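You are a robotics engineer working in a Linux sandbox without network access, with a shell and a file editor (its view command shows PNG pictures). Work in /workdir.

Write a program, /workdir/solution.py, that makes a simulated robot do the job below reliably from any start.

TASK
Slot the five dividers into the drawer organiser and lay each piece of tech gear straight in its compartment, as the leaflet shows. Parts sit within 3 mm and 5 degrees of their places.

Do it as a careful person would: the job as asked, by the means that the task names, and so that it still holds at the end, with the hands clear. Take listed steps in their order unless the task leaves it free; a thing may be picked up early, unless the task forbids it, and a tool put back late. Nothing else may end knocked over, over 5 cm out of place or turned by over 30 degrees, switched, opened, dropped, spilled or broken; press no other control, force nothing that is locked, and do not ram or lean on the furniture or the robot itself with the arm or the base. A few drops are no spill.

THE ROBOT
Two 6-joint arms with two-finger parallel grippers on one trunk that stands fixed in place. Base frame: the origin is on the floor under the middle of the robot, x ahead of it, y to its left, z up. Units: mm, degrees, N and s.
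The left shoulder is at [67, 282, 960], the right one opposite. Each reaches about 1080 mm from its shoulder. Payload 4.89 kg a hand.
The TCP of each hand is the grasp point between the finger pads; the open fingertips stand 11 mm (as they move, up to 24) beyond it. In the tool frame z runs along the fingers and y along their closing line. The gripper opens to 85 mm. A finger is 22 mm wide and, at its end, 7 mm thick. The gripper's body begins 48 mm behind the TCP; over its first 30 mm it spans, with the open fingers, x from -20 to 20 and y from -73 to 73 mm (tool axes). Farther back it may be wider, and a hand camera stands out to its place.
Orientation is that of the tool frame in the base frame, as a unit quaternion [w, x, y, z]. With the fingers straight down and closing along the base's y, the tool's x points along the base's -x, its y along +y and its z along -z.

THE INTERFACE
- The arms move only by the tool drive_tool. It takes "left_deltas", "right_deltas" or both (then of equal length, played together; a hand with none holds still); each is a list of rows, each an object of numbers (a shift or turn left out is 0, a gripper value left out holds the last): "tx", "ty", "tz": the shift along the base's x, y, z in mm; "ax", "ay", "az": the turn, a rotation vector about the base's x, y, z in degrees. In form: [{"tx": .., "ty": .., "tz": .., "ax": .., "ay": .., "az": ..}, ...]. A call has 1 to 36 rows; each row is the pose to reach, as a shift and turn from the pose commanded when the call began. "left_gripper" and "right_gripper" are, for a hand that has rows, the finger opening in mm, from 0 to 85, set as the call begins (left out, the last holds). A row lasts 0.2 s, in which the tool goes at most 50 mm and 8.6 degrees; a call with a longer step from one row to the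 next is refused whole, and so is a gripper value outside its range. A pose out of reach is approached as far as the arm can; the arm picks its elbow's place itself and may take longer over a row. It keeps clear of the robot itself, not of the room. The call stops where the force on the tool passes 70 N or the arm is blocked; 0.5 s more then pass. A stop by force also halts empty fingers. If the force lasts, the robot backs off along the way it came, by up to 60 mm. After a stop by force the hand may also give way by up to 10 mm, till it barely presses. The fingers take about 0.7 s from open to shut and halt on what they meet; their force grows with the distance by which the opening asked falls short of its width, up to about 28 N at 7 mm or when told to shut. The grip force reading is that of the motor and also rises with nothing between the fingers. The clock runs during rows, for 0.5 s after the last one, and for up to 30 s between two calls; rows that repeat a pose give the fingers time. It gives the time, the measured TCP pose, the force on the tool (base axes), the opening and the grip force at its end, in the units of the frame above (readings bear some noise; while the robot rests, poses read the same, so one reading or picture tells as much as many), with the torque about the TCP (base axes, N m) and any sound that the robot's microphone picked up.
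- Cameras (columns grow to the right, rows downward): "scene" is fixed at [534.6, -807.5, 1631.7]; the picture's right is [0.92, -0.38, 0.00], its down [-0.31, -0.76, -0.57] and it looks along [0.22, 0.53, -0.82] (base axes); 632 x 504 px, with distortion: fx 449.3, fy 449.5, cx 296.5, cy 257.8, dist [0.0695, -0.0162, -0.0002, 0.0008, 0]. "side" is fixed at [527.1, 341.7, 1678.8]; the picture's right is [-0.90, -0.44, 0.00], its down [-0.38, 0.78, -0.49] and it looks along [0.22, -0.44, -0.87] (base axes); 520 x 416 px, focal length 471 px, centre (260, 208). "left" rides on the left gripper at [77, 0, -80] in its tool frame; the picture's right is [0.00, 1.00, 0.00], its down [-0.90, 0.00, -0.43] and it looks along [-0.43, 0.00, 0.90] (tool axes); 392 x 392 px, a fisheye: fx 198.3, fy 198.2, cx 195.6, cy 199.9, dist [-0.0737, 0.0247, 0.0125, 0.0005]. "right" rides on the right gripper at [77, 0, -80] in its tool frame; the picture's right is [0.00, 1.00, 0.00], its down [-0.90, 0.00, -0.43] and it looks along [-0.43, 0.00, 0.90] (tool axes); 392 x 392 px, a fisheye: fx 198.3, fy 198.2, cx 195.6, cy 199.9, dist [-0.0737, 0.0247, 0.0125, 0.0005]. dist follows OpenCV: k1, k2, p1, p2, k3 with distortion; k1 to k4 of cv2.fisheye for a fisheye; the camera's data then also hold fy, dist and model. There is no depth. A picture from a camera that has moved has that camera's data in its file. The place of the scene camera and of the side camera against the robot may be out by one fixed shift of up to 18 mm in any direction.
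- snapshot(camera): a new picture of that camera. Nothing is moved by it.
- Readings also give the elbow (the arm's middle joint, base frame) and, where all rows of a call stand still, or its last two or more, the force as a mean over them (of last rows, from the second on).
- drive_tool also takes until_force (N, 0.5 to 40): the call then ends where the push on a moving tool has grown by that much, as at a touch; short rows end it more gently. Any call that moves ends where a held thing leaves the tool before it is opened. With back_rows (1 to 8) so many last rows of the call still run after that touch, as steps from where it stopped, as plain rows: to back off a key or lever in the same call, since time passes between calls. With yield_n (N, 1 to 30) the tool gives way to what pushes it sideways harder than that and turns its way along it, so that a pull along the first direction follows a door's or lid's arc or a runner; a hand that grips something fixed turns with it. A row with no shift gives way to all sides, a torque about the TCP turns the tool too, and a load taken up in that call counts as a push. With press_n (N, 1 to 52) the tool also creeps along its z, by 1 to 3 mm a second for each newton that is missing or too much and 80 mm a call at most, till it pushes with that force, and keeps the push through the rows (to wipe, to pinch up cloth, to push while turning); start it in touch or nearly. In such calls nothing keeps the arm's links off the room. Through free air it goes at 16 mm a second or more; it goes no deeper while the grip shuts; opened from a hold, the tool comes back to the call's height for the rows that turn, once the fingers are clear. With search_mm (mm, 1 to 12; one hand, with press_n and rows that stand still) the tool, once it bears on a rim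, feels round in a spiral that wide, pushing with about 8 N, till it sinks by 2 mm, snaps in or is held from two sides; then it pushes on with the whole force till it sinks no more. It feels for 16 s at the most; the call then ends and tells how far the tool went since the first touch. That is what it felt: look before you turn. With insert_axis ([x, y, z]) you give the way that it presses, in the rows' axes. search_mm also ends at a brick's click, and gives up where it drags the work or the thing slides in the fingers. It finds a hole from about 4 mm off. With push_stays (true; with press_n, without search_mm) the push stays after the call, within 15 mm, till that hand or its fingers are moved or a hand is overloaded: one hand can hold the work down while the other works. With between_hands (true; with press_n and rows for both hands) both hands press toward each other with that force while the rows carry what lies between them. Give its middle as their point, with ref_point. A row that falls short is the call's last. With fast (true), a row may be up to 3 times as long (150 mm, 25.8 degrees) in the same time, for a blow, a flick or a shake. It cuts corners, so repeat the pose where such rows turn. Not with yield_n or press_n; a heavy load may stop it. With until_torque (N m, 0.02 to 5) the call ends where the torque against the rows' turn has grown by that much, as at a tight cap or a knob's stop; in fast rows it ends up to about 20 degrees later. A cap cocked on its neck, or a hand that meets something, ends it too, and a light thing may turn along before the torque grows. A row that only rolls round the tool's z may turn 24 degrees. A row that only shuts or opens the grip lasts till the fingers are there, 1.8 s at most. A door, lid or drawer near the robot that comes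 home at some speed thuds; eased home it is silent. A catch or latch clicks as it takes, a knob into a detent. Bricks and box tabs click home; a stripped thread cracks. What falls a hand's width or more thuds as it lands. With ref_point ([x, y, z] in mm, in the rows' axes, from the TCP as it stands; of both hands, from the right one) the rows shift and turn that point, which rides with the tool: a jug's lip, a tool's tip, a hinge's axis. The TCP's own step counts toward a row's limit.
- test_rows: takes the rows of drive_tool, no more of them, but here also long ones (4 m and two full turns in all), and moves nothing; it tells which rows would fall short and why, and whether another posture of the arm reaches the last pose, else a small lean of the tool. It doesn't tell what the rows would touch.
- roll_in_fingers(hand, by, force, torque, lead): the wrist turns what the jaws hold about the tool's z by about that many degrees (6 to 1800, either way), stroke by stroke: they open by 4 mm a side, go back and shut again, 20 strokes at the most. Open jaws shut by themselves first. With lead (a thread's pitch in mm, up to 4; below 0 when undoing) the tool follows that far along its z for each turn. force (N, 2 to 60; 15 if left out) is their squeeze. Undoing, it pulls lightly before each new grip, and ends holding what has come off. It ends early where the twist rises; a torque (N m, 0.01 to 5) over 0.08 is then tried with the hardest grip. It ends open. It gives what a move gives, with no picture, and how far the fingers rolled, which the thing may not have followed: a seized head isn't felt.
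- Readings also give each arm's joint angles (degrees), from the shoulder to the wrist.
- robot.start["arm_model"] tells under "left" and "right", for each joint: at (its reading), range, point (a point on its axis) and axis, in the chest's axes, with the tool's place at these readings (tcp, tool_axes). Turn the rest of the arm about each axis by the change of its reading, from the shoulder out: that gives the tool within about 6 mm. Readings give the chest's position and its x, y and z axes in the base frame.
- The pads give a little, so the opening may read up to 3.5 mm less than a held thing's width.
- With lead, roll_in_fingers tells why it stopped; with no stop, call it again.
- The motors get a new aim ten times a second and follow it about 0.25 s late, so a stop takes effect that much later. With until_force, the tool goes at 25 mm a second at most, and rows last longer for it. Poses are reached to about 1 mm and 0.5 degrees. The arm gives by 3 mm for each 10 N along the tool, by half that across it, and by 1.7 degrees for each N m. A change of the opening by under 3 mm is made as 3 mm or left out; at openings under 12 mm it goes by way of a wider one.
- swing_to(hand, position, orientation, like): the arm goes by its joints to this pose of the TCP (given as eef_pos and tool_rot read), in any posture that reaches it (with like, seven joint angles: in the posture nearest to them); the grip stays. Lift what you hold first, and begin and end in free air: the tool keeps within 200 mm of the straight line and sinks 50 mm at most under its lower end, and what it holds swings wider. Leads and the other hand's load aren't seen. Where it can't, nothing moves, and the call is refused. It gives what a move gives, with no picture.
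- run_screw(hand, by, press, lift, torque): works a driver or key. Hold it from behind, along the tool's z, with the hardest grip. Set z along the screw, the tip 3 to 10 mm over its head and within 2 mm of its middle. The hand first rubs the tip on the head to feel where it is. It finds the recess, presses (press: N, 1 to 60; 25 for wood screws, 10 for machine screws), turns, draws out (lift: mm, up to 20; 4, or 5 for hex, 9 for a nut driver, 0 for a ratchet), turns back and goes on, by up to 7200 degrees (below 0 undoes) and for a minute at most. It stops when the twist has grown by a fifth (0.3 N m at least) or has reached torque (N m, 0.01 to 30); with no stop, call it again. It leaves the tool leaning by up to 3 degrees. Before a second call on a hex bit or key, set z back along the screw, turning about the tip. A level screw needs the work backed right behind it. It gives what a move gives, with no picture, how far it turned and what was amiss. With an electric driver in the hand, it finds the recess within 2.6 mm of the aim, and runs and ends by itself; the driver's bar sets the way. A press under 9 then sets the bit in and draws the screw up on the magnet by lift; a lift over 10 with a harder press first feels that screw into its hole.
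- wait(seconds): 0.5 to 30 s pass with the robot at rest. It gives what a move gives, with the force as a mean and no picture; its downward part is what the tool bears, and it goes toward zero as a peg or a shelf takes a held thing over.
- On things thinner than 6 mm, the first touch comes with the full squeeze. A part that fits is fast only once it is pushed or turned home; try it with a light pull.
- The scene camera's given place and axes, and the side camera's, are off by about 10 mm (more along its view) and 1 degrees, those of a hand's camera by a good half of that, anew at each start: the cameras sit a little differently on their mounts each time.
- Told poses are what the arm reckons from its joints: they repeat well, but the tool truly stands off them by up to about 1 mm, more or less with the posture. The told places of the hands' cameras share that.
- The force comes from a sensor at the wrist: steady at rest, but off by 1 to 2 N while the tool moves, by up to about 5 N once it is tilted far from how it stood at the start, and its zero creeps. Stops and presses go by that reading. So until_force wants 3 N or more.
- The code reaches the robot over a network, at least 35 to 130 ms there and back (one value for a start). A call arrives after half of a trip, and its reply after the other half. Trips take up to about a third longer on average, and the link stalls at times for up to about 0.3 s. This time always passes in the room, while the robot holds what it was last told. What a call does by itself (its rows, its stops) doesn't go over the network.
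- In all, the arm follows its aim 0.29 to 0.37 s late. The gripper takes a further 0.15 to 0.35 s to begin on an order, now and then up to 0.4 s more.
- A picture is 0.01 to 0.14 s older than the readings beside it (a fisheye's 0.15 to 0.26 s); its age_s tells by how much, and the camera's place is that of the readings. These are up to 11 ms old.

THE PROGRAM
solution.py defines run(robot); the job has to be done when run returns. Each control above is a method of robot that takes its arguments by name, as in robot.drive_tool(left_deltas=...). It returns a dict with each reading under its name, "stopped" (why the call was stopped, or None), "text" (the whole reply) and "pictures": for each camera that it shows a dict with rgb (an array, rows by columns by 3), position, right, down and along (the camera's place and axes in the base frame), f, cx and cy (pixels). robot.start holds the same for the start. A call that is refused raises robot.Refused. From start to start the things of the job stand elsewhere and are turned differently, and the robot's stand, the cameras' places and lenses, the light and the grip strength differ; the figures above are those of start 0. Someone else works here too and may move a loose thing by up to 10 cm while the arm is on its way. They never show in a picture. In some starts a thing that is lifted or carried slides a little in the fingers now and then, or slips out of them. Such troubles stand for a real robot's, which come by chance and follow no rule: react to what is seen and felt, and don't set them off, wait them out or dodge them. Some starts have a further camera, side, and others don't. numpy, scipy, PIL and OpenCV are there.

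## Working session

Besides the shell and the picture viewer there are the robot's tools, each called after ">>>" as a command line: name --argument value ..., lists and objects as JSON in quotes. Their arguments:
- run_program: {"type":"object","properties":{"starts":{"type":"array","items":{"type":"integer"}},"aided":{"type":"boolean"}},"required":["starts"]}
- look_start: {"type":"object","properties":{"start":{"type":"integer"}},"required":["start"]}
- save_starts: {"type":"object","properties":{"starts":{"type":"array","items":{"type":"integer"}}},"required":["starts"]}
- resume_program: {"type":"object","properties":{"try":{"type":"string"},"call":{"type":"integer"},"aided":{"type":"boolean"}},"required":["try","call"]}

Start 0 reads:
t: 0.0
left_eef_pos: [632.8, 316.5, 1008.0]
left_tool_rot: [0.0, 0.001, 1.0, 0.0]
left_force: [0.0, 0.0, 0.0]
left_wrist_torque: [0.0, 0.0, 0.0]
left_gripper_width: 85.2
left_finger_force: 0.0
left_joint angles: [-3.1, 12.9, 0.0, 95.6, 108.4, 90.0, -3.1]
left_elbow: [155.0, 417.9, 1374.0]
right_eef_pos: [512.4, -226.4, 1072.1]
right_tool_rot: [-0.001, 0.0, 1.0, 0.0]
right_force: [0.0, 0.0, 0.0]
right_wrist_torque: [0.0, 0.0, 0.0]
right_gripper_width: 85.2
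right_finger_force: 0.0
right_joint angles: [7.4, -1.6, 0.0, 101.9, 100.3, 90.0, 7.4]
right_elbow: [47.4, -414.9, 1384.9]
chest position: [-0.1, -0.1, 960.0]
chest axes: [[1.0, -0.0004, 0.0], [0.0004, 1.0, 0.0], [0.0, 0.0, 1.0]]
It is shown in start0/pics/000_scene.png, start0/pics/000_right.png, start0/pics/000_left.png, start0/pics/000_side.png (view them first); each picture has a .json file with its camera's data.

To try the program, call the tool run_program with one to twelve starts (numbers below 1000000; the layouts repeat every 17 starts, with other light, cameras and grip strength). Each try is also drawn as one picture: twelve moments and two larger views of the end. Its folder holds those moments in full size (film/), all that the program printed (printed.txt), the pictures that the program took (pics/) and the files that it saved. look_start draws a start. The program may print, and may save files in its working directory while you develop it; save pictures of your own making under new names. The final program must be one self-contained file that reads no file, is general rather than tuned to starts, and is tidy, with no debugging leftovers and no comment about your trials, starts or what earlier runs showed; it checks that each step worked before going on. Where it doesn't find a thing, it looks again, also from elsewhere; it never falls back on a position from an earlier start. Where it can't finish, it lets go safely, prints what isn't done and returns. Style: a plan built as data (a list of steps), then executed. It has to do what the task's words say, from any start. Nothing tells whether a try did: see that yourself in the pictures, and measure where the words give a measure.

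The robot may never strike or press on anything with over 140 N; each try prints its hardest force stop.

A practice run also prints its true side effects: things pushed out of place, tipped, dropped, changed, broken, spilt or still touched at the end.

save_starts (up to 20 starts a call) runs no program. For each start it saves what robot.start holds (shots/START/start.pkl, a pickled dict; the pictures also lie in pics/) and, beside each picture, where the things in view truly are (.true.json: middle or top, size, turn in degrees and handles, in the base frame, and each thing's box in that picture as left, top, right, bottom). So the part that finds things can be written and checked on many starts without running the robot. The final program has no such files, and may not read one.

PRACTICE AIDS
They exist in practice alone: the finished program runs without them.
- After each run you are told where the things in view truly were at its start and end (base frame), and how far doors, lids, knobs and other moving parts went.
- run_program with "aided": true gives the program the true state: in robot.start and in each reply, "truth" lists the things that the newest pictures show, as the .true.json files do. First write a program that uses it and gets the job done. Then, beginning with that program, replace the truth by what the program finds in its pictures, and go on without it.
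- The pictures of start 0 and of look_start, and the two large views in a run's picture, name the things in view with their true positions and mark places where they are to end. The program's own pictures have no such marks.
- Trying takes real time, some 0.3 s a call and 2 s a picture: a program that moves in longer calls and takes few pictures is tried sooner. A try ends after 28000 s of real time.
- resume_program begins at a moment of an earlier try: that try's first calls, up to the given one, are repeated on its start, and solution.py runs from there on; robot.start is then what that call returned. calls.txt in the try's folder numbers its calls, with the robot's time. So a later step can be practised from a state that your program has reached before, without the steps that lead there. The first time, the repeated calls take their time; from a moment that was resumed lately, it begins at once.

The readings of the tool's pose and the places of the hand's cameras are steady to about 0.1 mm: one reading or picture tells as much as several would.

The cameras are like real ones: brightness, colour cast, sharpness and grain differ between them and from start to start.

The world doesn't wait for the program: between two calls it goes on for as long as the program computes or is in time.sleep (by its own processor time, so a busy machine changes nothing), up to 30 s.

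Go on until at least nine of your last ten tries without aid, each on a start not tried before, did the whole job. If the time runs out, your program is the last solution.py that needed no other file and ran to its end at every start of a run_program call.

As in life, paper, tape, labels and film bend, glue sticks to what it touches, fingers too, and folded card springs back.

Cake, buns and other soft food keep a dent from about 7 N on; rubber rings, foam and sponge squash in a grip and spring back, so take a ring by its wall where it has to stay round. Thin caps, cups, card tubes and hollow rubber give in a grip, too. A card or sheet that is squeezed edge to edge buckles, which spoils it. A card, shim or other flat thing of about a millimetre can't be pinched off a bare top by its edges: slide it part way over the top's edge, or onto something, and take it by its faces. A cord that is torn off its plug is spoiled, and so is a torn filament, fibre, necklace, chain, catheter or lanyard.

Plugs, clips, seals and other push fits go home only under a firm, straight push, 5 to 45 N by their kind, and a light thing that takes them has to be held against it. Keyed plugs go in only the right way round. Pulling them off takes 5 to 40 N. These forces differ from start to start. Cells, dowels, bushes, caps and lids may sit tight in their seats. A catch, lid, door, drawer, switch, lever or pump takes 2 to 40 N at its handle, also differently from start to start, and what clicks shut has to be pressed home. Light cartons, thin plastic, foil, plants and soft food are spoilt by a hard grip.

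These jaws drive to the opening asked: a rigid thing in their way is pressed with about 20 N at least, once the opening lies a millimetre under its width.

```bash
cd /workdir; ls -laR . | head -60; nproc; free -g; python3 -c "import cv2, numpy, scipy; print(cv2.__version__, numpy.__version__, scipy.__version__)"
```

```text
.:
total 16
drwxr-xr-x  4 agent agent 4096 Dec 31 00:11 .
drwxr-xr-x 22 root  root  4096 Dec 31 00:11 ..
drwxr-xr-x  2 agent agent 4096 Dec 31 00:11 pics
drwxr-xr-x  3 agent agent 4096 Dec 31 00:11 start0

./pics:
total 8
drwxr-xr-x 2 agent agent 4096 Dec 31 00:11 .
drwxr-xr-x 4 agent agent 4096 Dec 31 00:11 ..

./start0:
total 12
drwxr-xr-x 3 agent agent 4096 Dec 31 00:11 .
drwxr-xr-x 4 agent agent 4096 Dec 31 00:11 ..
drwxr-xr-x 2 agent agent 4096 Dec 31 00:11 pics

./start0/pics:
total 1380
drwxr-xr-x 2 agent agent   4096 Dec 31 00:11 .
drwxr-xr-x 3 agent agent   4096 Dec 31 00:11 ..
-rw-r--r-- 1 agent agent    267 Jan  1  1970 000_left.json
-rw-r--r-- 1 agent agent 221440 Jan  1  1970 000_left.png
-rw-r--r-- 1 agent agent    270 Jan  1  1970 000_right.json
-rw-r--r-- 1 agent agent 247314 Jan  1  1970 000_right.png
-rw-r--r-- 1 agent agent    276 Jan  1  1970 000_scene.json
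-rw-r--r-- 1 agent agent 532562 Jan  1  1970 000_scene.png
-rw-r--r-- 1 agent agent    196 Jan  1  1970 000_side.json
-rw-r--r-- 1 agent agent 376240 Jan  1  1970 000_side.png
2
               total        used        free      shared  buff/cache   available
Mem:               3           0           3           0           0           3
Swap:              0           0           0
4.12.0 2.3.5 1.16.1
```

View /workdir/start0/pics/000_scene.png

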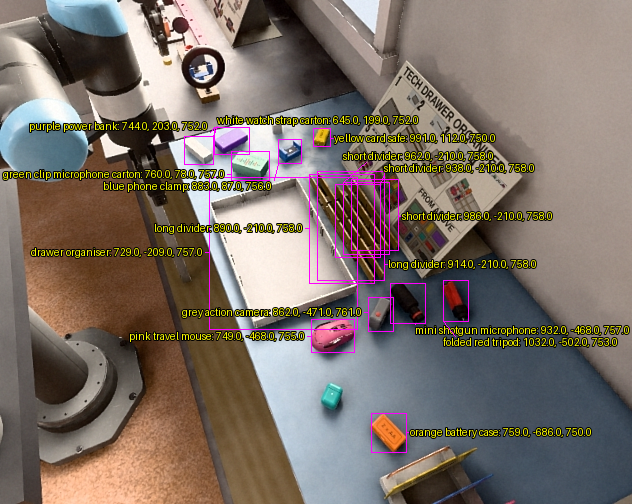

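View /workdir/start0/pics/000_right.png

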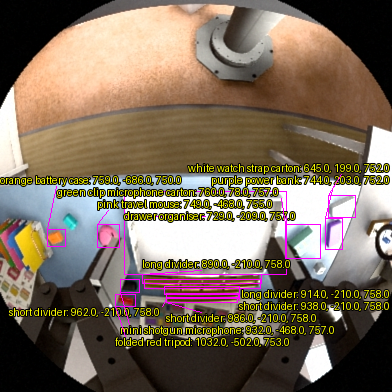

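View /workdir/start0/pics/000_left.png

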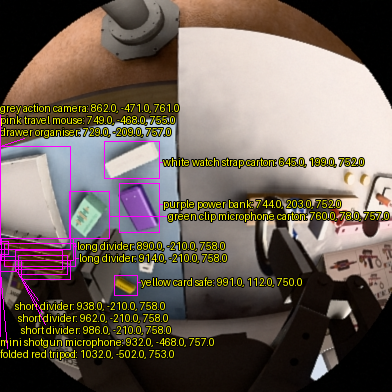

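View /workdir/start0/pics/000_side.png

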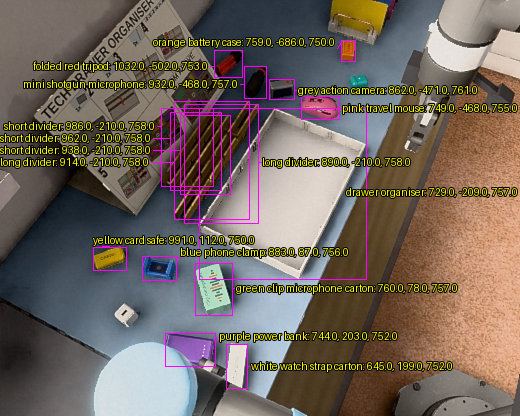

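>>> save_starts --starts '[0,1,2,3,4,5,6,7,8,9,10,11,12,13,14,15,16]'

```text
shots/0: start.pkl, pics/000_scene.true.json, pics/000_right.true.json, pics/000_left.true.json, pics/000_side.true.json
shots/1: start.pkl, pics/000_scene.true.json, pics/000_right.true.json, pics/000_left.true.json, pics/000_side.true.json
shots/2: start.pkl, pics/000_scene.true.json, pics/000_right.true.json, pics/000_left.true.json, pics/000_side.true.json
shots/3: start.pkl, pics/000_scene.true.json, pics/000_right.true.json, pics/000_left.true.json, pics/000_side.true.json
shots/4: start.pkl, pics/000_scene.true.json, pics/000_right.true.json, pics/000_left.true.json, pics/000_side.true.json
shots/5: start.pkl, pics/000_scene.true.json, pics/000_right.true.json, pics/000_left.true.json, pics/000_side.true.json
shots/6: start.pkl, pics/000_scene.true.json, pics/000_right.true.json, pics/000_left.true.json, pics/000_side.true.json
shots/7: start.pkl, pics/000_scene.true.json, pics/000_right.true.json, pics/000_left.true.json, pics/000_side.true.json
shots/8: start.pkl, pics/000_scene.true.json, pics/000_right.true.json, pics/000_left.true.json, pics/000_side.true.json
shots/9: start.pkl, pics/000_scene.true.json, pics/000_right.true.json, pics/000_left.true.json, pics/000_side.true.json
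shots/10: start.pkl, pics/000_scene.true.json, pics/000_right.true.json, pics/000_left.true.json, pics/000_side.true.json
shots/11: start.pkl, pics/000_scene.true.json, pics/000_right.true.json, pics/000_left.true.json, pics/000_side.true.json
shots/12: start.pkl, pics/000_scene.true.json, pics/000_right.true.json, pics/000_left.true.json, pics/000_side.true.json
shots/13: start.pkl, pics/000_scene.true.json, pics/000_right.true.json, pics/000_left.true.json, pics/000_side.true.json
shots/14: start.pkl, pics/000_scene.true.json, pics/000_right.true.json, pics/000_left.true.json, pics/000_side.true.json
shots/15: start.pkl, pics/000_scene.true.json, pics/000_right.true.json, pics/000_left.true.json, pics/000_side.true.json
shots/16: start.pkl, pics/000_scene.true.json, pics/000_right.true.json, pics/000_left.true.json, pics/000_side.true.json
```

```bash
cd /workdir; cat start0/pics/*.json; ls -R shots | head -40
```

```text
{"position": [556.5, 317.2, 1087.8], "right": [0.0006, 1.0, 0.001], "down": [0.9031, -0.001, 0.4293], "along": [0.4293, 0.0006, -0.9031], "f": 198.3, "cx": 195.6, "cy": 199.9, "fy": 198.2, "dist": [-0.0737, 0.0247, 0.0125, 0.0005], "model": "fisheye", "age_s": 0.182}{"position": [435.9, -226.8, 1152.4], "right": [0.0002, 1.0, 0.0007], "down": [0.9032, -0.0005, 0.4291], "along": [0.4291, 0.0006, -0.9032], "f": 198.3, "cx": 195.6, "cy": 199.9, "fy": 198.2, "dist": [-0.0737, 0.0247, 0.0125, 0.0005], "model": "fisheye", "age_s": 0.185}{"position": [534.6, -807.5, 1631.7], "right": [0.9231, -0.3845, 0.0], "down": [-0.3148, -0.7558, -0.5742], "along": [0.2208, 0.5301, -0.8187], "f": 449.3, "cx": 296.5, "cy": 257.8, "fy": 449.5, "dist": [0.0695, -0.0162, -0.0002, 0.0008, 0], "model": "radial", "age_s": 0.074}{"position": [527.1, 341.7, 1678.8], "right": [-0.8971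, -0.4418, 0.0], "down": [-0.3848, 0.7815, -0.4912], "along": [0.217, -0.4406, -0.8711], "f": 470.8, "cx": 260.0, "cy": 208.0, "age_s": 0.104}shots:
0
1
10
11
12
13
14
15
16
2
3
4
5
6
7
8
9

shots/0:
pics
start.pkl

shots/0/pics:
000_left.json
000_left.png
000_left.true.json
000_right.json
000_right.png
000_right.true.json
000_scene.json
000_scene.png
000_scene.true.json
000_side.json
000_side.png
000_side.true.json

shots/1:
pics
start.pkl
```

```bash
cd /workdir; cat shots/0/pics/000_scene.true.json; echo; python3 -c "
import pickle
d=pickle.load(open('shots/0/start.pkl','rb'))
for k,v in d.items():
    if k=='pictures':
        for c,p in v.items(): print(c,{a:(b.shape if a=='rgb' else b) for a,b in p.items()})
    else: print(k,repr(v)[:3000])
"
```

```text
{"time_s": 0.0, "things": [{"name": "drawer organiser", "centre": [729.0, -209.0, 757.0], "size": [364.0, 240.0, 34.0], "yaw": -91.0, "tilt": 0, "foot_top_z": [740.0, 774.0], "box": [209, 177, 357, 329]}, {"name": "long divider", "centre": [890.0, -210.0, 758.0], "size": [354.0, 4.0, 28.0], "yaw": -90.0, "tilt": 0, "foot_top_z": [744.0, 772.0], "box": [309, 174, 374, 283]}, {"name": "long divider", "centre": [914.0, -210.0, 758.0], "size": [354.0, 4.0, 28.0], "yaw": -90.0, "tilt": 0, "foot_top_z": [744.0, 772.0], "box": [317, 171, 384, 280]}, {"name": "short divider", "centre": [938.0, -210.0, 758.0], "size": [230.0, 4.0, 28.0], "yaw": -90.0, "tilt": 0, "foot_top_z": [744.0, 772.0], "box": [335, 184, 380, 257]}, {"name": "short divider", "centre": [962.0, -210.0, 758.0], "size": [230.0, 4.0, 28.0], "yaw": -90.0, "tilt": 0, "foot_top_z": [744.0, 772.0], "box": [343, 182, 389, 254]}, {"name": "short divider", "centre": [986.0, -210.0, 758.0], "size": [230.0, 4.0, 28.0], "yaw": -90.0, "tilt": 0, "foot_top_z": [744.0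, 772.0], "box": [351, 179, 398, 250]}, {"name": "pink travel mouse", "centre": [749.0, -468.0, 755.0], "size": [95.0, 56.0, 31.0], "yaw": 4.0, "tilt": 0, "foot_top_z": [740.0, 771.0], "box": [311, 319, 354, 352]}, {"name": "green clip microphone carton", "centre": [760.0, 78.0, 757.0], "size": [88.0, 50.0, 34.0], "yaw": -46.0, "tilt": 0, "foot_top_z": [740.0, 774.0], "box": [231, 151, 269, 180]}, {"name": "purple power bank", "centre": [744.0, 203.0, 752.0], "size": [92.0, 50.0, 24.0], "yaw": -162.0, "tilt": 0, "foot_top_z": [740.0, 764.0], "box": [214, 127, 249, 154]}, {"name": "mini shotgun microphone", "centre": [932.0, -468.0, 757.0], "size": [94.0, 35.0, 35.0], "yaw": 94.0, "tilt": 0, "foot_top_z": [740.0, 775.0], "box": [390, 283, 425, 323]}, {"name": "white watch strap carton", "centre": [645.0, 199.0, 752.0], "size": [96.0, 30.0, 24.0], "yaw": -70.0, "tilt": 0, "foot_top_z": [740.0, 764.0], "box": [184, 136, 213, 164]}, {"name": "folded red tripod", "centre": [1032.0, -502.0, 753.0], "size": [92.0, 26.0, 26.0], "yaw": -104.0, "tilt": 0, "foot_top_z": [740.0, 766.0], "box": [443, 280, 468, 321]}, {"name": "blue phone clamp", "centre": [883.0, 87.0, 756.0], "size": [60.0, 32.0, 33.0], "yaw": 15.0, "tilt": 0, "foot_top_z": [740.0, 773.0], "box": [278, 139, 301, 163]}, {"name": "orange battery case", "centre": [759.0, -686.0, 750.0], "size": [58.0, 33.0, 20.0], "yaw": -71.0, "tilt": 0, "foot_top_z": [740.0, 760.0], "box": [371, 413, 406, 452]}, {"name": "grey action camera", "centre": [862.0, -471.0, 761.0], "size": [60.0, 32.0, 42.0], "yaw": 38.0, "tilt": 0, "foot_top_z": [740.0, 782.0], "box": [368, 297, 393, 331]}, {"name": "yellow card safe", "centre": [991.0, 112.0, 750.0], "size": [62.0, 32.0, 21.0], "yaw": -132.0, "tilt": 0, "foot_top_z": [740.0, 761.0], "box":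 [313, 128, 330, 146]}]}
stopped None
text 't: 0.0\nleft_eef_pos: [632.8, 316.5, 1008.0]\nleft_tool_rot: [0.0, 0.001, 1.0, 0.0]\nleft_force: [0.0, 0.0, 0.0]\nleft_wrist_torque: [0.0, 0.0, 0.0]\nleft_gripper_width: 85.2\nleft_finger_force: 0.0\nleft_joint angles: [-3.1, 12.9, 0.0, 95.6, 108.4, 90.0, -3.1]\nleft_elbow: [155.0, 417.9, 1374.0]\nright_eef_pos: [512.4, -226.4, 1072.1]\nright_tool_rot: [-0.001, 0.0, 1.0, 0.0]\nright_force: [0.0, 0.0, 0.0]\nright_wrist_torque: [0.0, 0.0, 0.0]\nright_gripper_width: 85.2\nright_finger_force: 0.0\nright_joint angles: [7.4, -1.6, 0.0, 101.9, 100.3, 90.0, 7.4]\nright_elbow: [47.4, -414.9, 1384.9]\nchest position: [-0.1, -0.1, 960.0]\nchest axes: [[1.0, -0.0004, 0.0], [0.0004, 1.0, 0.0], [0.0, 0.0, 1.0]]'
t 0.0
left_eef_pos [632.8, 316.5, 1008.0]
left_tool_rot [0.0, 0.001, 1.0, 0.0]
left_force [0.0, 0.0, 0.0]
left_wrist_torque [0.0, 0.0, 0.0]
left_gripper_width 85.2
left_finger_force 0.0
left_joint angles [-3.1, 12.9, 0.0, 95.6, 108.4, 90.0, -3.1]
left_elbow [155.0, 417.9, 1374.0]
right_eef_pos [512.4, -226.4, 1072.1]
right_tool_rot [-0.001, 0.0, 1.0, 0.0]
right_force [0.0, 0.0, 0.0]
right_wrist_torque [0.0, 0.0, 0.0]
right_gripper_width 85.2
right_finger_force 0.0
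right_joint angles [7.4, -1.6, 0.0, 101.9, 100.3, 90.0, 7.4]
right_elbow [47.4, -414.9, 1384.9]
chest position [-0.1, -0.1, 960.0]
chest axes [[1.0, -0.0004, 0.0], [0.0004, 1.0, 0.0], [0.0, 0.0, 1.0]]
scene {'position': array([ 534.6, -807.5, 1631.7]), 'right': array([ 0.9231, -0.3845,  0.    ]), 'down': array([-0.3148, -0.7558, -0.5742]), 'along': array([ 0.2208,  0.5301, -0.8187]), 'f': 449.3, 'cx': 296.5, 'cy': 257.8, 'fy': 449.5, 'dist': array([ 0.0695, -0.0162, -0.0002,  0.0008,  0.    ]), 'model': 'radial', 'age_s': 0.074, 'rgb': (504, 632, 3)}
right {'position': array([ 435.9, -226.8, 1152.4]), 'right': array([2.e-04, 1.e+00, 7.e-04]), 'down': array([ 9.032e-01, -5.000e-04,  4.291e-01]), 'along': array([ 4.291e-01,  6.000e-04, -9.032e-01]), 'f': 198.3, 'cx': 195.6, 'cy': 199.9, 'fy': 198.2, 'dist': array([-0.0737,  0.0247,  0.0125,  0.0005]), 'model': 'fisheye', 'age_s': 0.185, 'rgb': (392, 392, 3)}
left {'position': array([ 556.5,  317.2, 1087.8]), 'right': array([6.e-04, 1.e+00, 1.e-03]), 'down': array([ 0.9031, -0.001 ,  0.4293]), 'along': array([ 4.293e-01,  6.000e-04, -9.031e-01]), 'f': 198.3, 'cx': 195.6, 'cy': 199.9, 'fy': 198.2, 'dist': array([-0.0737,  0.0247,  0.0125,  0.0005]), 'model': 'fisheye', 'age_s': 0.182, 'rgb': (392, 392, 3)}
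side {'position': array([ 527.1,  341.7, 1678.8]), 'right': array([-0.8971, -0.4418,  0.    ]), 'down': array([-0.3848,  0.7815, -0.4912]), 'along': array([ 0.217 , -0.4406, -0.8711]), 'f': 470.8, 'cx': 260.0, 'cy': 208.0, 'age_s': 0.104, 'rgb': (416, 520, 3)}
arm_model {'left': {'at': [-3.06, 12.88, 0.0, 95.59, 108.43, 90.03, -3.09], 'range': [[-170.0, 170.0], [-95.0, 112.0], [0.0, 0.0], [2.0, 164.0], [-66.0, 273.0], [-170.0, 170.0], [-175.0, 175.0]], 'point': [[60.0, 420.0, 0.0], [67.4, 282.2, 0.0], [67.4, 282.2, 0.0], [155.0, 418.1, 414.3], [526.3, 437.9, 290.1], [533.0, 311.1, 290.1], [632.8, 316.5, 190.0]], 'axis': [[0.0, 0.0, -1.0], [-0.0533, 0.9986, 0.0], [0.0, 0.0, 0.0], [-0.0533, 0.9986, 0.0], [0.0533, -0.9986, 0.0], [0.9986, 0.0533, -0.0008], [0.0008, -0.0005, 1.0]], 'slides': [False, False, False, False, False, False, False], 'tcp': [632.7, 316.5, 48.0], 'tool_axes': [[-1.0, 0.0006, 0.0008], [0.0006, 1.0, 0.0005], [-0.0008, 0.0005, -1.0]]}, 'right': {'at': [7.39, -1.58, 0.0, 101.93, 100.3, 89.98, 7.4], 'range': [[-170.0, 170.0], [-95.0, 112.0], [0.0, 0.0], [2.0, 164.0], [-66.0, 273.0], [-170.0, 170.0], [-175.0, 175.0]], 'point': [[60.0, -420.0, 0.0], [42.3, -283.1, 0.0], [42.3, -283.1, 0.0], [47.5, -414.6, 424.8], [429.9, -365.0, 354.4], [413.6, -239.0, 354.4], [512.7, -226.2, 254.3]], 'axis': [[0.0, 0.0, 1.0], [-0.1286, 0.9917, 0.0], [0.0, 0.0, 0.0], [-0.1286, 0.9917, 0.0], [0.1286, -0.9917, 0.0], [-0.9917, -0.1286, 0.001], [-0.001, 0.0001, -1.0]], 'slides': [False, False, False, False, False, False, False], 'tcp': [512.5, -226.1, 112.2], 'tool_axes': [[-1.0, 0.0002, 0.001], [0.0002, 1.0, 0.0001], [-0.001, 0.0001, -1.0]]}}
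```

```bash
cd /workdir; mkdir -p v; python3 -c "
import cv2
im=cv2.imread('shots/0/pics/000_scene.png'); cv2.imwrite('v/a.png',cv2.resize(im[40:460,160:560],None,fx=3,fy=3,interpolation=cv2.INTER_CUBIC))
im=cv2.imread('shots/0/pics/000_side.png'); cv2.imwrite('v/b.png',cv2.resize(im[0:400,0:400],None,fx=3,fy=3,interpolation=cv2.INTER_CUBIC))
"
```

```text
(no output)
```

View /workdir/v/a.png

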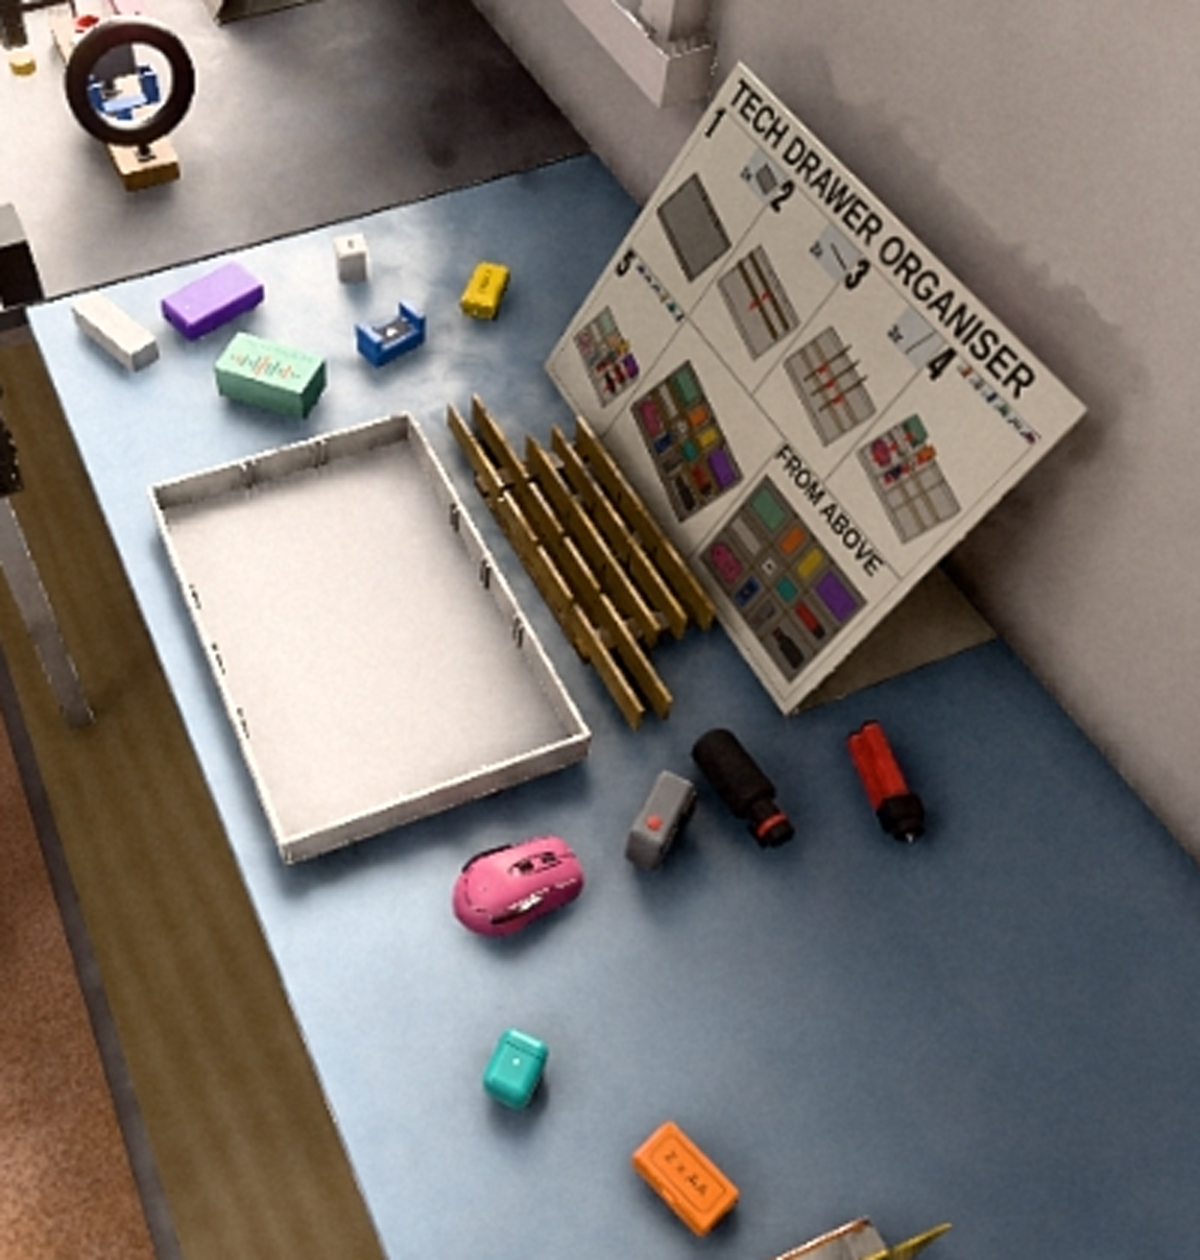

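View /workdir/v/b.png

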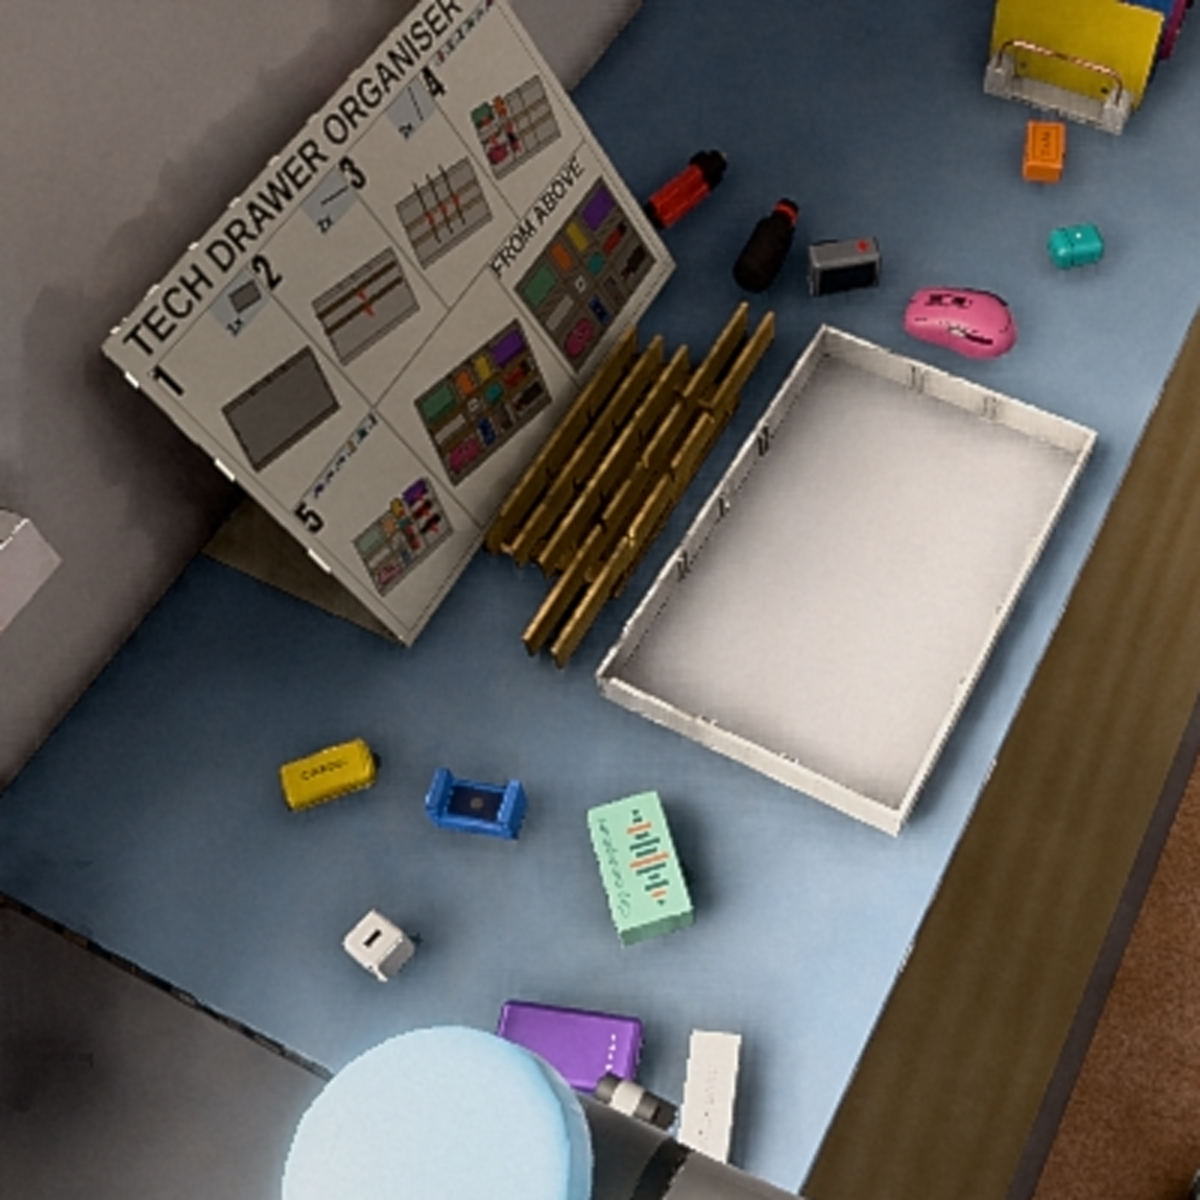

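```bash
cd /workdir; python3 -c "
import json,glob
for s in range(17):
    T={}
    for f in sorted(glob.glob(f'shots/{s}/pics/*.true.json')):
        for t in json.load(open(f))['things']:
            T[(t['name'],tuple(t['centre']))]=t
    print('---',s)
    for k,t in sorted(T.items()): print('  ',t['name'],t.get('centre'),t['size'],t['yaw'],t['tilt'],t['foot_top_z'],[x for x in t if x not in ('name','centre','size','yaw','tilt','foot_top_z','box')] or '')
" | head -130
```

```text
--- 0
   blue phone clamp [883.0, 87.0, 756.0] [60.0, 32.0, 33.0] 15.0 0 [740.0, 773.0] 
   drawer organiser [729.0, -209.0, 757.0] [364.0, 240.0, 34.0] -91.0 0 [740.0, 774.0] 
   folded red tripod [1032.0, -502.0, 753.0] [92.0, 26.0, 26.0] -104.0 0 [740.0, 766.0] 
   green clip microphone carton [760.0, 78.0, 757.0] [88.0, 50.0, 34.0] -46.0 0 [740.0, 774.0] 
   grey action camera [862.0, -471.0, 761.0] [60.0, 32.0, 42.0] 38.0 0 [740.0, 782.0] 
   long divider [890.0, -210.0, 758.0] [354.0, 4.0, 28.0] -90.0 0 [744.0, 772.0] 
   long divider [914.0, -210.0, 758.0] [354.0, 4.0, 28.0] -90.0 0 [744.0, 772.0] 
   mini shotgun microphone [932.0, -468.0, 757.0] [94.0, 35.0, 35.0] 94.0 0 [740.0, 775.0] 
   orange battery case [759.0, -686.0, 750.0] [58.0, 33.0, 20.0] -71.0 0 [740.0, 760.0] 
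   pink travel mouse [749.0, -468.0, 755.0] [95.0, 56.0, 31.0] 4.0 0 [740.0, 771.0] 
   purple power bank [744.0, 203.0, 752.0] [92.0, 50.0, 24.0] -162.0 0 [740.0, 764.0] 
   short divider [938.0, -210.0, 758.0] [230.0, 4.0, 28.0] -90.0 0 [744.0, 772.0] 
   short divider [962.0, -210.0, 758.0] [230.0, 4.0, 28.0] -90.0 0 [744.0, 772.0] 
   short divider [986.0, -210.0, 758.0] [230.0, 4.0, 28.0] -90.0 0 [744.0, 772.0] 
   white watch strap carton [645.0, 199.0, 752.0] [96.0, 30.0, 24.0] -70.0 0 [740.0, 764.0] 
   yellow card safe [991.0, 112.0, 750.0] [62.0, 32.0, 21.0] -132.0 0 [740.0, 761.0] 
--- 1
   blue phone clamp [992.0, 171.0, 756.0] [60.0, 32.0, 33.0] -110.0 0 [740.0, 773.0] 
   drawer organiser [725.0, -197.0, 757.0] [364.0, 240.0, 34.0] -89.0 0 [740.0, 774.0] 
   folded red tripod [841.0, -478.0, 753.0] [92.0, 26.0, 26.0] 95.0 0 [740.0, 766.0] 
   green clip microphone carton [631.0, 73.0, 757.0] [88.0, 50.0, 34.0] -85.0 0 [740.0, 774.0] 
   grey action camera [1030.0, -535.0, 761.0] [60.0, 32.0, 42.0] -107.0 0 [740.0, 782.0] 
   long divider [878.0, -286.0, 758.0] [354.0, 4.0, 28.0] -91.0 0 [744.0, 772.0] 
   long divider [902.0, -286.0, 758.0] [354.0, 4.0, 28.0] -91.0 0 [744.0, 772.0] 
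   mini shotgun microphone [829.0, -647.0, 757.0] [94.0, 35.0, 35.0] 97.0 0 [740.0, 775.0] 
   orange battery case [763.0, -635.0, 750.0] [58.0, 33.0, 20.0] 76.0 0 [740.0, 760.0] 
   pink travel mouse [724.0, -450.0, 755.0] [95.0, 56.0, 31.0] -23.0 0 [740.0, 771.0] 
   purple power bank [743.0, 62.0, 752.0] [92.0, 50.0, 24.0] -179.0 0 [740.0, 764.0] 
   short divider [926.0, -287.0, 758.0] [230.0, 4.0, 28.0] -91.0 0 [744.0, 772.0] 
   short divider [950.0, -287.0, 758.0] [230.0, 4.0, 28.0] -91.0 0 [744.0, 772.0] 
   short divider [974.0, -287.0, 758.0] [230.0, 4.0, 28.0] -91.0 0 [744.0, 772.0] 
   white watch strap carton [875.0, 53.0, 752.0] [96.0, 30.0, 24.0] -32.0 0 [740.0, 764.0] 
   yellow card safe [827.0, 152.0, 750.0] [62.0, 32.0, 21.0] 148.0 0 [740.0, 761.0] 
--- 2
   blue phone clamp [966.0, 54.0, 756.0] [60.0, 32.0, 33.0] 90.0 0 [740.0, 773.0] 
   drawer organiser [732.0, -202.0, 757.0] [364.0, 240.0, 34.0] -89.0 0 [740.0, 774.0] 
   folded red tripod [977.0, -541.0, 753.0] [92.0, 26.0, 26.0] 86.0 0 [740.0, 766.0] 
   green clip microphone carton [722.0, 41.0, 757.0] [88.0, 50.0, 34.0] -4.0 0 [740.0, 774.0] 
   grey action camera [634.0, -582.0, 761.0] [60.0, 32.0, 42.0] 145.0 0 [740.0, 782.0] 
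   long divider [882.0, -192.0, 758.0] [354.0, 4.0, 28.0] -89.0 0 [744.0, 772.0] 
   long divider [906.0, -191.0, 758.0] [354.0, 4.0, 28.0] -89.0 0 [744.0, 772.0] 
   mini shotgun microphone [814.0, -593.0, 757.0] [94.0, 35.0, 35.0] 72.0 0 [740.0, 775.0] 
   orange battery case [892.0, -682.0, 750.0] [58.0, 33.0, 20.0] 97.0 0 [740.0, 760.0] 
   pink travel mouse [751.0, -442.0, 755.0] [95.0, 56.0, 31.0] -3.0 0 [740.0, 771.0] 
   purple power bank [692.0, 155.0, 752.0] [92.0, 50.0, 24.0] -176.0 0 [740.0, 764.0] 
   short divider [930.0, -191.0, 758.0] [230.0, 4.0, 28.0] -89.0 0 [744.0, 772.0] 
   short divider [954.0, -191.0, 758.0] [230.0, 4.0, 28.0] -89.0 0 [744.0, 772.0] 
   short divider [978.0, -190.0, 758.0] [230.0, 4.0, 28.0] -89.0 0 [744.0, 772.0] 
   white watch strap carton [882.0, 205.0, 752.0] [96.0, 30.0, 24.0] -49.0 0 [740.0, 764.0] 
   yellow card safe [873.0, 69.0, 750.0] [62.0, 32.0, 21.0] -96.0 0 [740.0, 761.0] 
--- 3
   blue phone clamp [880.0, 133.0, 756.0] [60.0, 32.0, 33.0] -29.0 0 [740.0, 773.0] 
   drawer organiser [740.0, -216.0, 757.0] [364.0, 240.0, 34.0] -88.0 0 [740.0, 774.0] 
   folded red tripod [863.0, -566.0, 753.0] [92.0, 26.0, 26.0] -136.0 0 [740.0, 766.0] 
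   green clip microphone carton [790.0, 80.0, 757.0] [88.0, 50.0, 34.0] -95.0 0 [740.0, 774.0] 
   grey action camera [808.0, -467.0, 761.0] [60.0, 32.0, 42.0] -100.0 0 [740.0, 782.0] 
   long divider [890.0, -210.0, 758.0] [354.0, 4.0, 28.0] -90.0 0 [744.0, 772.0] 
   long divider [914.0, -210.0, 758.0] [354.0, 4.0, 28.0] -90.0 0 [744.0, 772.0] 
   mini shotgun microphone [748.0, -574.0, 757.0] [94.0, 35.0, 35.0] 106.0 0 [740.0, 775.0] 
   orange battery case [963.0, -517.0, 750.0] [58.0, 33.0, 20.0] 125.0 0 [740.0, 760.0] 
   pink travel mouse [646.0, -525.0, 755.0] [95.0, 56.0, 31.0] -29.0 0 [740.0, 771.0] 
   purple power bank [897.0, 39.0, 752.0] [92.0, 50.0, 24.0] -170.0 0 [740.0, 764.0] 
   short divider [938.0, -210.0, 758.0] [230.0, 4.0, 28.0] -90.0 0 [744.0, 772.0] 
   short divider [962.0, -210.0, 758.0] [230.0, 4.0, 28.0] -90.0 0 [744.0, 772.0] 
   short divider [986.0, -210.0, 758.0] [230.0, 4.0, 28.0] -90.0 0 [744.0, 772.0] 
   white watch strap carton [849.0, 233.0, 752.0] [96.0, 30.0, 24.0] 17.0 0 [740.0, 764.0] 
   yellow card safe [690.0, 93.0, 750.0] [62.0, 32.0, 21.0] 160.0 0 [740.0, 761.0] 
--- 4
   blue phone clamp [639.0, 208.0, 756.0] [60.0, 32.0, 33.0] 135.0 0 [740.0, 773.0] 
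   drawer organiser [727.0, -126.0, 757.0] [364.0, 240.0, 34.0] -88.0 0 [740.0, 774.0] 
   folded red tripod [820.0, -472.0, 753.0] [92.0, 26.0, 26.0] 164.0 0 [740.0, 766.0] 
   green clip microphone carton [665.0, 107.0, 757.0] [88.0, 50.0, 34.0] 3.0 0 [740.0, 774.0] 
   grey action camera [816.0, -546.0, 761.0] [60.0, 32.0, 42.0] -37.0 0 [740.0, 782.0] 
   long divider [890.0, -110.0, 758.0] [354.0, 4.0, 28.0] -90.0 0 [744.0, 772.0] 
   long divider [914.0, -110.0, 758.0] [354.0, 4.0, 28.0] -90.0 0 [744.0, 772.0] 
   mini shotgun microphone [665.0, -403.0, 757.0] [94.0, 35.0, 35.0] 180.0 0 [740.0, 775.0] 
   orange battery case [899.0, -587.0, 750.0] [58.0, 33.0, 20.0] 160.0 0 [740.0, 760.0] 
   pink travel mouse [701.0, -497.0, 755.0] [95.0, 56.0, 31.0] 169.0 0 [740.0, 771.0] 
   purple power bank [838.0, 213.0, 752.0] [92.0, 50.0, 24.0] 3.0 0 [740.0, 764.0] 
   short divider [938.0, -110.0, 758.0] [230.0, 4.0, 28.0] -90.0 0 [744.0, 772.0] 
   short divider [962.0, -110.0, 758.0] [230.0, 4.0, 28.0] -90.0 0 [744.0, 772.0] 
   short divider [986.0, -110.0, 758.0] [230.0, 4.0, 28.0] -90.0 0 [744.0, 772.0] 
   white watch strap carton [755.0, 341.0, 752.0] [96.0, 30.0, 24.0] -174.0 0 [740.0, 764.0] 
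   yellow card safe [867.0, 132.0, 750.0] [62.0, 32.0, 21.0] -70.0 0 [740.0, 761.0] 
--- 5
   blue phone clamp [618.0, 85.0, 756.0] [60.0, 32.0, 33.0] -72.0 0 [740.0, 773.0] 
   drawer organiser [730.0, -212.0, 757.0] [364.0, 240.0, 34.0] -95.0 0 [740.0, 774.0] 
   folded red tripod [859.0, -676.0, 753.0] [92.0, 26.0, 26.0] -155.0 0 [740.0, 766.0] 
   green clip microphone carton [711.0, 101.0, 757.0] [88.0, 50.0, 34.0] -159.0 0 [740.0, 774.0] 
   grey action camera [893.0, -554.0, 761.0] [60.0, 32.0, 42.0] 41.0 0 [740.0, 782.0] 
   long divider [890.0, -210.0, 758.0] [354.0, 4.0, 28.0] -90.0 0 [744.0, 772.0] 
   long divider [914.0, -210.0, 758.0] [354.0, 4.0, 28.0] -90.0 0 [744.0, 772.0] 
   mini shotgun microphone [642.0, -624.0, 757.0] [94.0, 35.0, 35.0] 104.0 0 [740.0, 775.0] 
   orange battery case [764.0, -682.0, 750.0] [58.0, 33.0, 20.0] -174.0 0 [740.0, 760.0] 
   pink travel mouse [697.0, -517.0, 755.0] [95.0, 56.0, 31.0] 1.0 0 [740.0, 771.0] 
   purple power bank [970.0, 75.0, 752.0] [92.0, 50.0, 24.0] -92.0 0 [740.0, 764.0] 
   short divider [938.0, -210.0, 758.0] [230.0, 4.0, 28.0] -90.0 0 [744.0, 772.0] 
   short divider [962.0, -210.0, 758.0] [230.0, 4.0, 28.0] -90.0 0 [744.0, 772.0] 
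   short divider [986.0, -210.0, 758.0] [230.0, 4.0, 28.0] -90.0 0 [744.0, 772.0] 
   white watch strap carton [843.0, 93.0, 752.0] [96.0, 30.0, 24.0] -144.0 0 [740.0, 764.0] 
   yellow card safe [849.0, 186.0, 750.0] [62.0, 32.0, 21.0] 28.0 0 [740.0, 761.0] 
--- 6
   blue phone clamp [764.0, 50.0, 756.0] [60.0, 32.0, 33.0] 51.0 0 [740.0, 773.0] 
   drawer organiser [721.0, -220.0, 757.0] [364.0, 240.0, 34.0] -90.0 0 [740.0, 774.0] 
   folded red tripod [923.0, -575.0, 753.0] [92.0, 26.0, 26.0] -129.0 0 [740.0, 766.0] 
   green clip microphone carton [656.0, 41.0, 757.0] [88.0, 50.0, 34.0] -17.0 0 [740.0, 774.0] 
   grey action camera [1041.0, -475.0, 761.0] [60.0, 32.0, 42.0] -51.0 0 [740.0, 782.0] 
   long divider [881.0, -204.0, 758.0] [354.0, 4.0, 28.0] -88.0 0 [744.0, 772.0] 
   long divider [905.0, -203.0, 758.0] [354.0, 4.0, 28.0] -88.0 0 [744.0, 772.0] 
   mini shotgun microphone [828.0, -496.0, 757.0] [94.0, 35.0, 35.0] -104.0 0 [740.0, 775.0] 
   orange battery case [780.0, -610.0, 750.0] [58.0, 33.0, 20.0] 115.0 0 [740.0, 760.0] 
   pink travel mouse [680.0, -497.0, 755.0] [95.0, 56.0, 31.0] 8.0 0 [740.0, 771.0] 
   purple power bank [947.0, 173.0, 752.0] [92.0, 50.0, 24.0] -39.0 0 [740.0, 764.0] 
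   short divider [929.0, -202.0, 758.0] [230.0, 4.0, 28.0] -88.0 0 [744.0, 772.0] 
   short divider [953.0, -201.0, 758.0] [230.0, 4.0, 28.0] -88.0 0 [744.0, 772.0] 
   short divider [977.0, -200.0, 758.0] [230.0, 4.0, 28.0] -88.0 0 [744.0, 772.0] 
   white watch strap carton [801.0, 224.0, 752.0] [96.0, 30.0, 24.0] 152.0 0 [740.0, 764.0] 
   yellow card safe [982.0, 53.0, 750.0] [62.0, 32.0, 21.0] 117.0 0 [740.0, 761.0] 
--- 7
   blue phone clamp [654.0, 148.0, 756.0] [60.0, 32.0, 33.0] 82.0 0 [740.0, 773.0] 
   drawer organiser [712.0, -186.0, 757.0] [364.0, 240.0, 34.0] -90.0 0 [740.0, 774.0] 
   folded red tripod [740.0, -573.0, 753.0] [92.0, 26.0, 26.0] -96.0 0 [740.0, 766.0] 
   green clip microphone carton [783.0, 94.0, 757.0] [88.0, 50.0, 34.0] 11.0 0 [740.0, 774.0] 
   grey action camera [969.0, -543.0, 761.0] [60.0, 32.0, 42.0] -171.0 0 [740.0, 782.0] 
   long divider [869.0, -220.0, 758.0] [354.0, 4.0, 28.0] -93.0 0 [744.0, 772.0] 
   long divider [893.0, -221.0, 758.0] [354.0, 4.0, 28.0] -93.0 0 [744.0, 772.0] 
   mini shotgun microphone [860.0, -490.0, 757.0] [94.0, 35.0, 35.0] -91.0 0 [740.0, 775.0] 
   orange battery case [633.0, -472.0, 750.0] [58.0, 33.0, 20.0] 29.0 0 [740.0, 760.0] 
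   pink travel mouse [745.0, -461.0, 755.0] [95.0, 56.0, 31.0] -23.0 0 [740.0, 771.0] Exception ignored on flushing sys.stdout:
BrokenPipeError: [Errno 32] Broken pipe
```

```bash
cd /workdir; python3 -c "
import cv2,numpy as np
ims=[cv2.imread(f'shots/{s}/pics/000_scene.png') for s in range(17)]
print([i.shape for i in ims])
def pad(i):
    o=np.zeros((560,680,3),np.uint8); h,w=min(i.shape[0],560),min(i.shape[1],680); o[:h,:w]=i[:h,:w]; return o
ims=[pad(i) for i in ims]+[np.zeros((560,680,3),np.uint8)]
for k in range(3):
    cv2.imwrite(f'v/m{k}.png',np.vstack([np.hstack(ims[6*k+3*r:6*k+3*r+3]) for r in range(2)]))
"
```

```text
[(504, 632, 3), (504, 632, 3), (504, 632, 3), (504, 632, 3), (504, 632, 3), (504, 632, 3), (504, 632, 3), (504, 632, 3), (504, 632, 3), (504, 632, 3), (504, 632, 3), (504, 632, 3), (504, 632, 3), (504, 632, 3), (504, 632, 3), (504, 632, 3), (504, 632, 3)]
```

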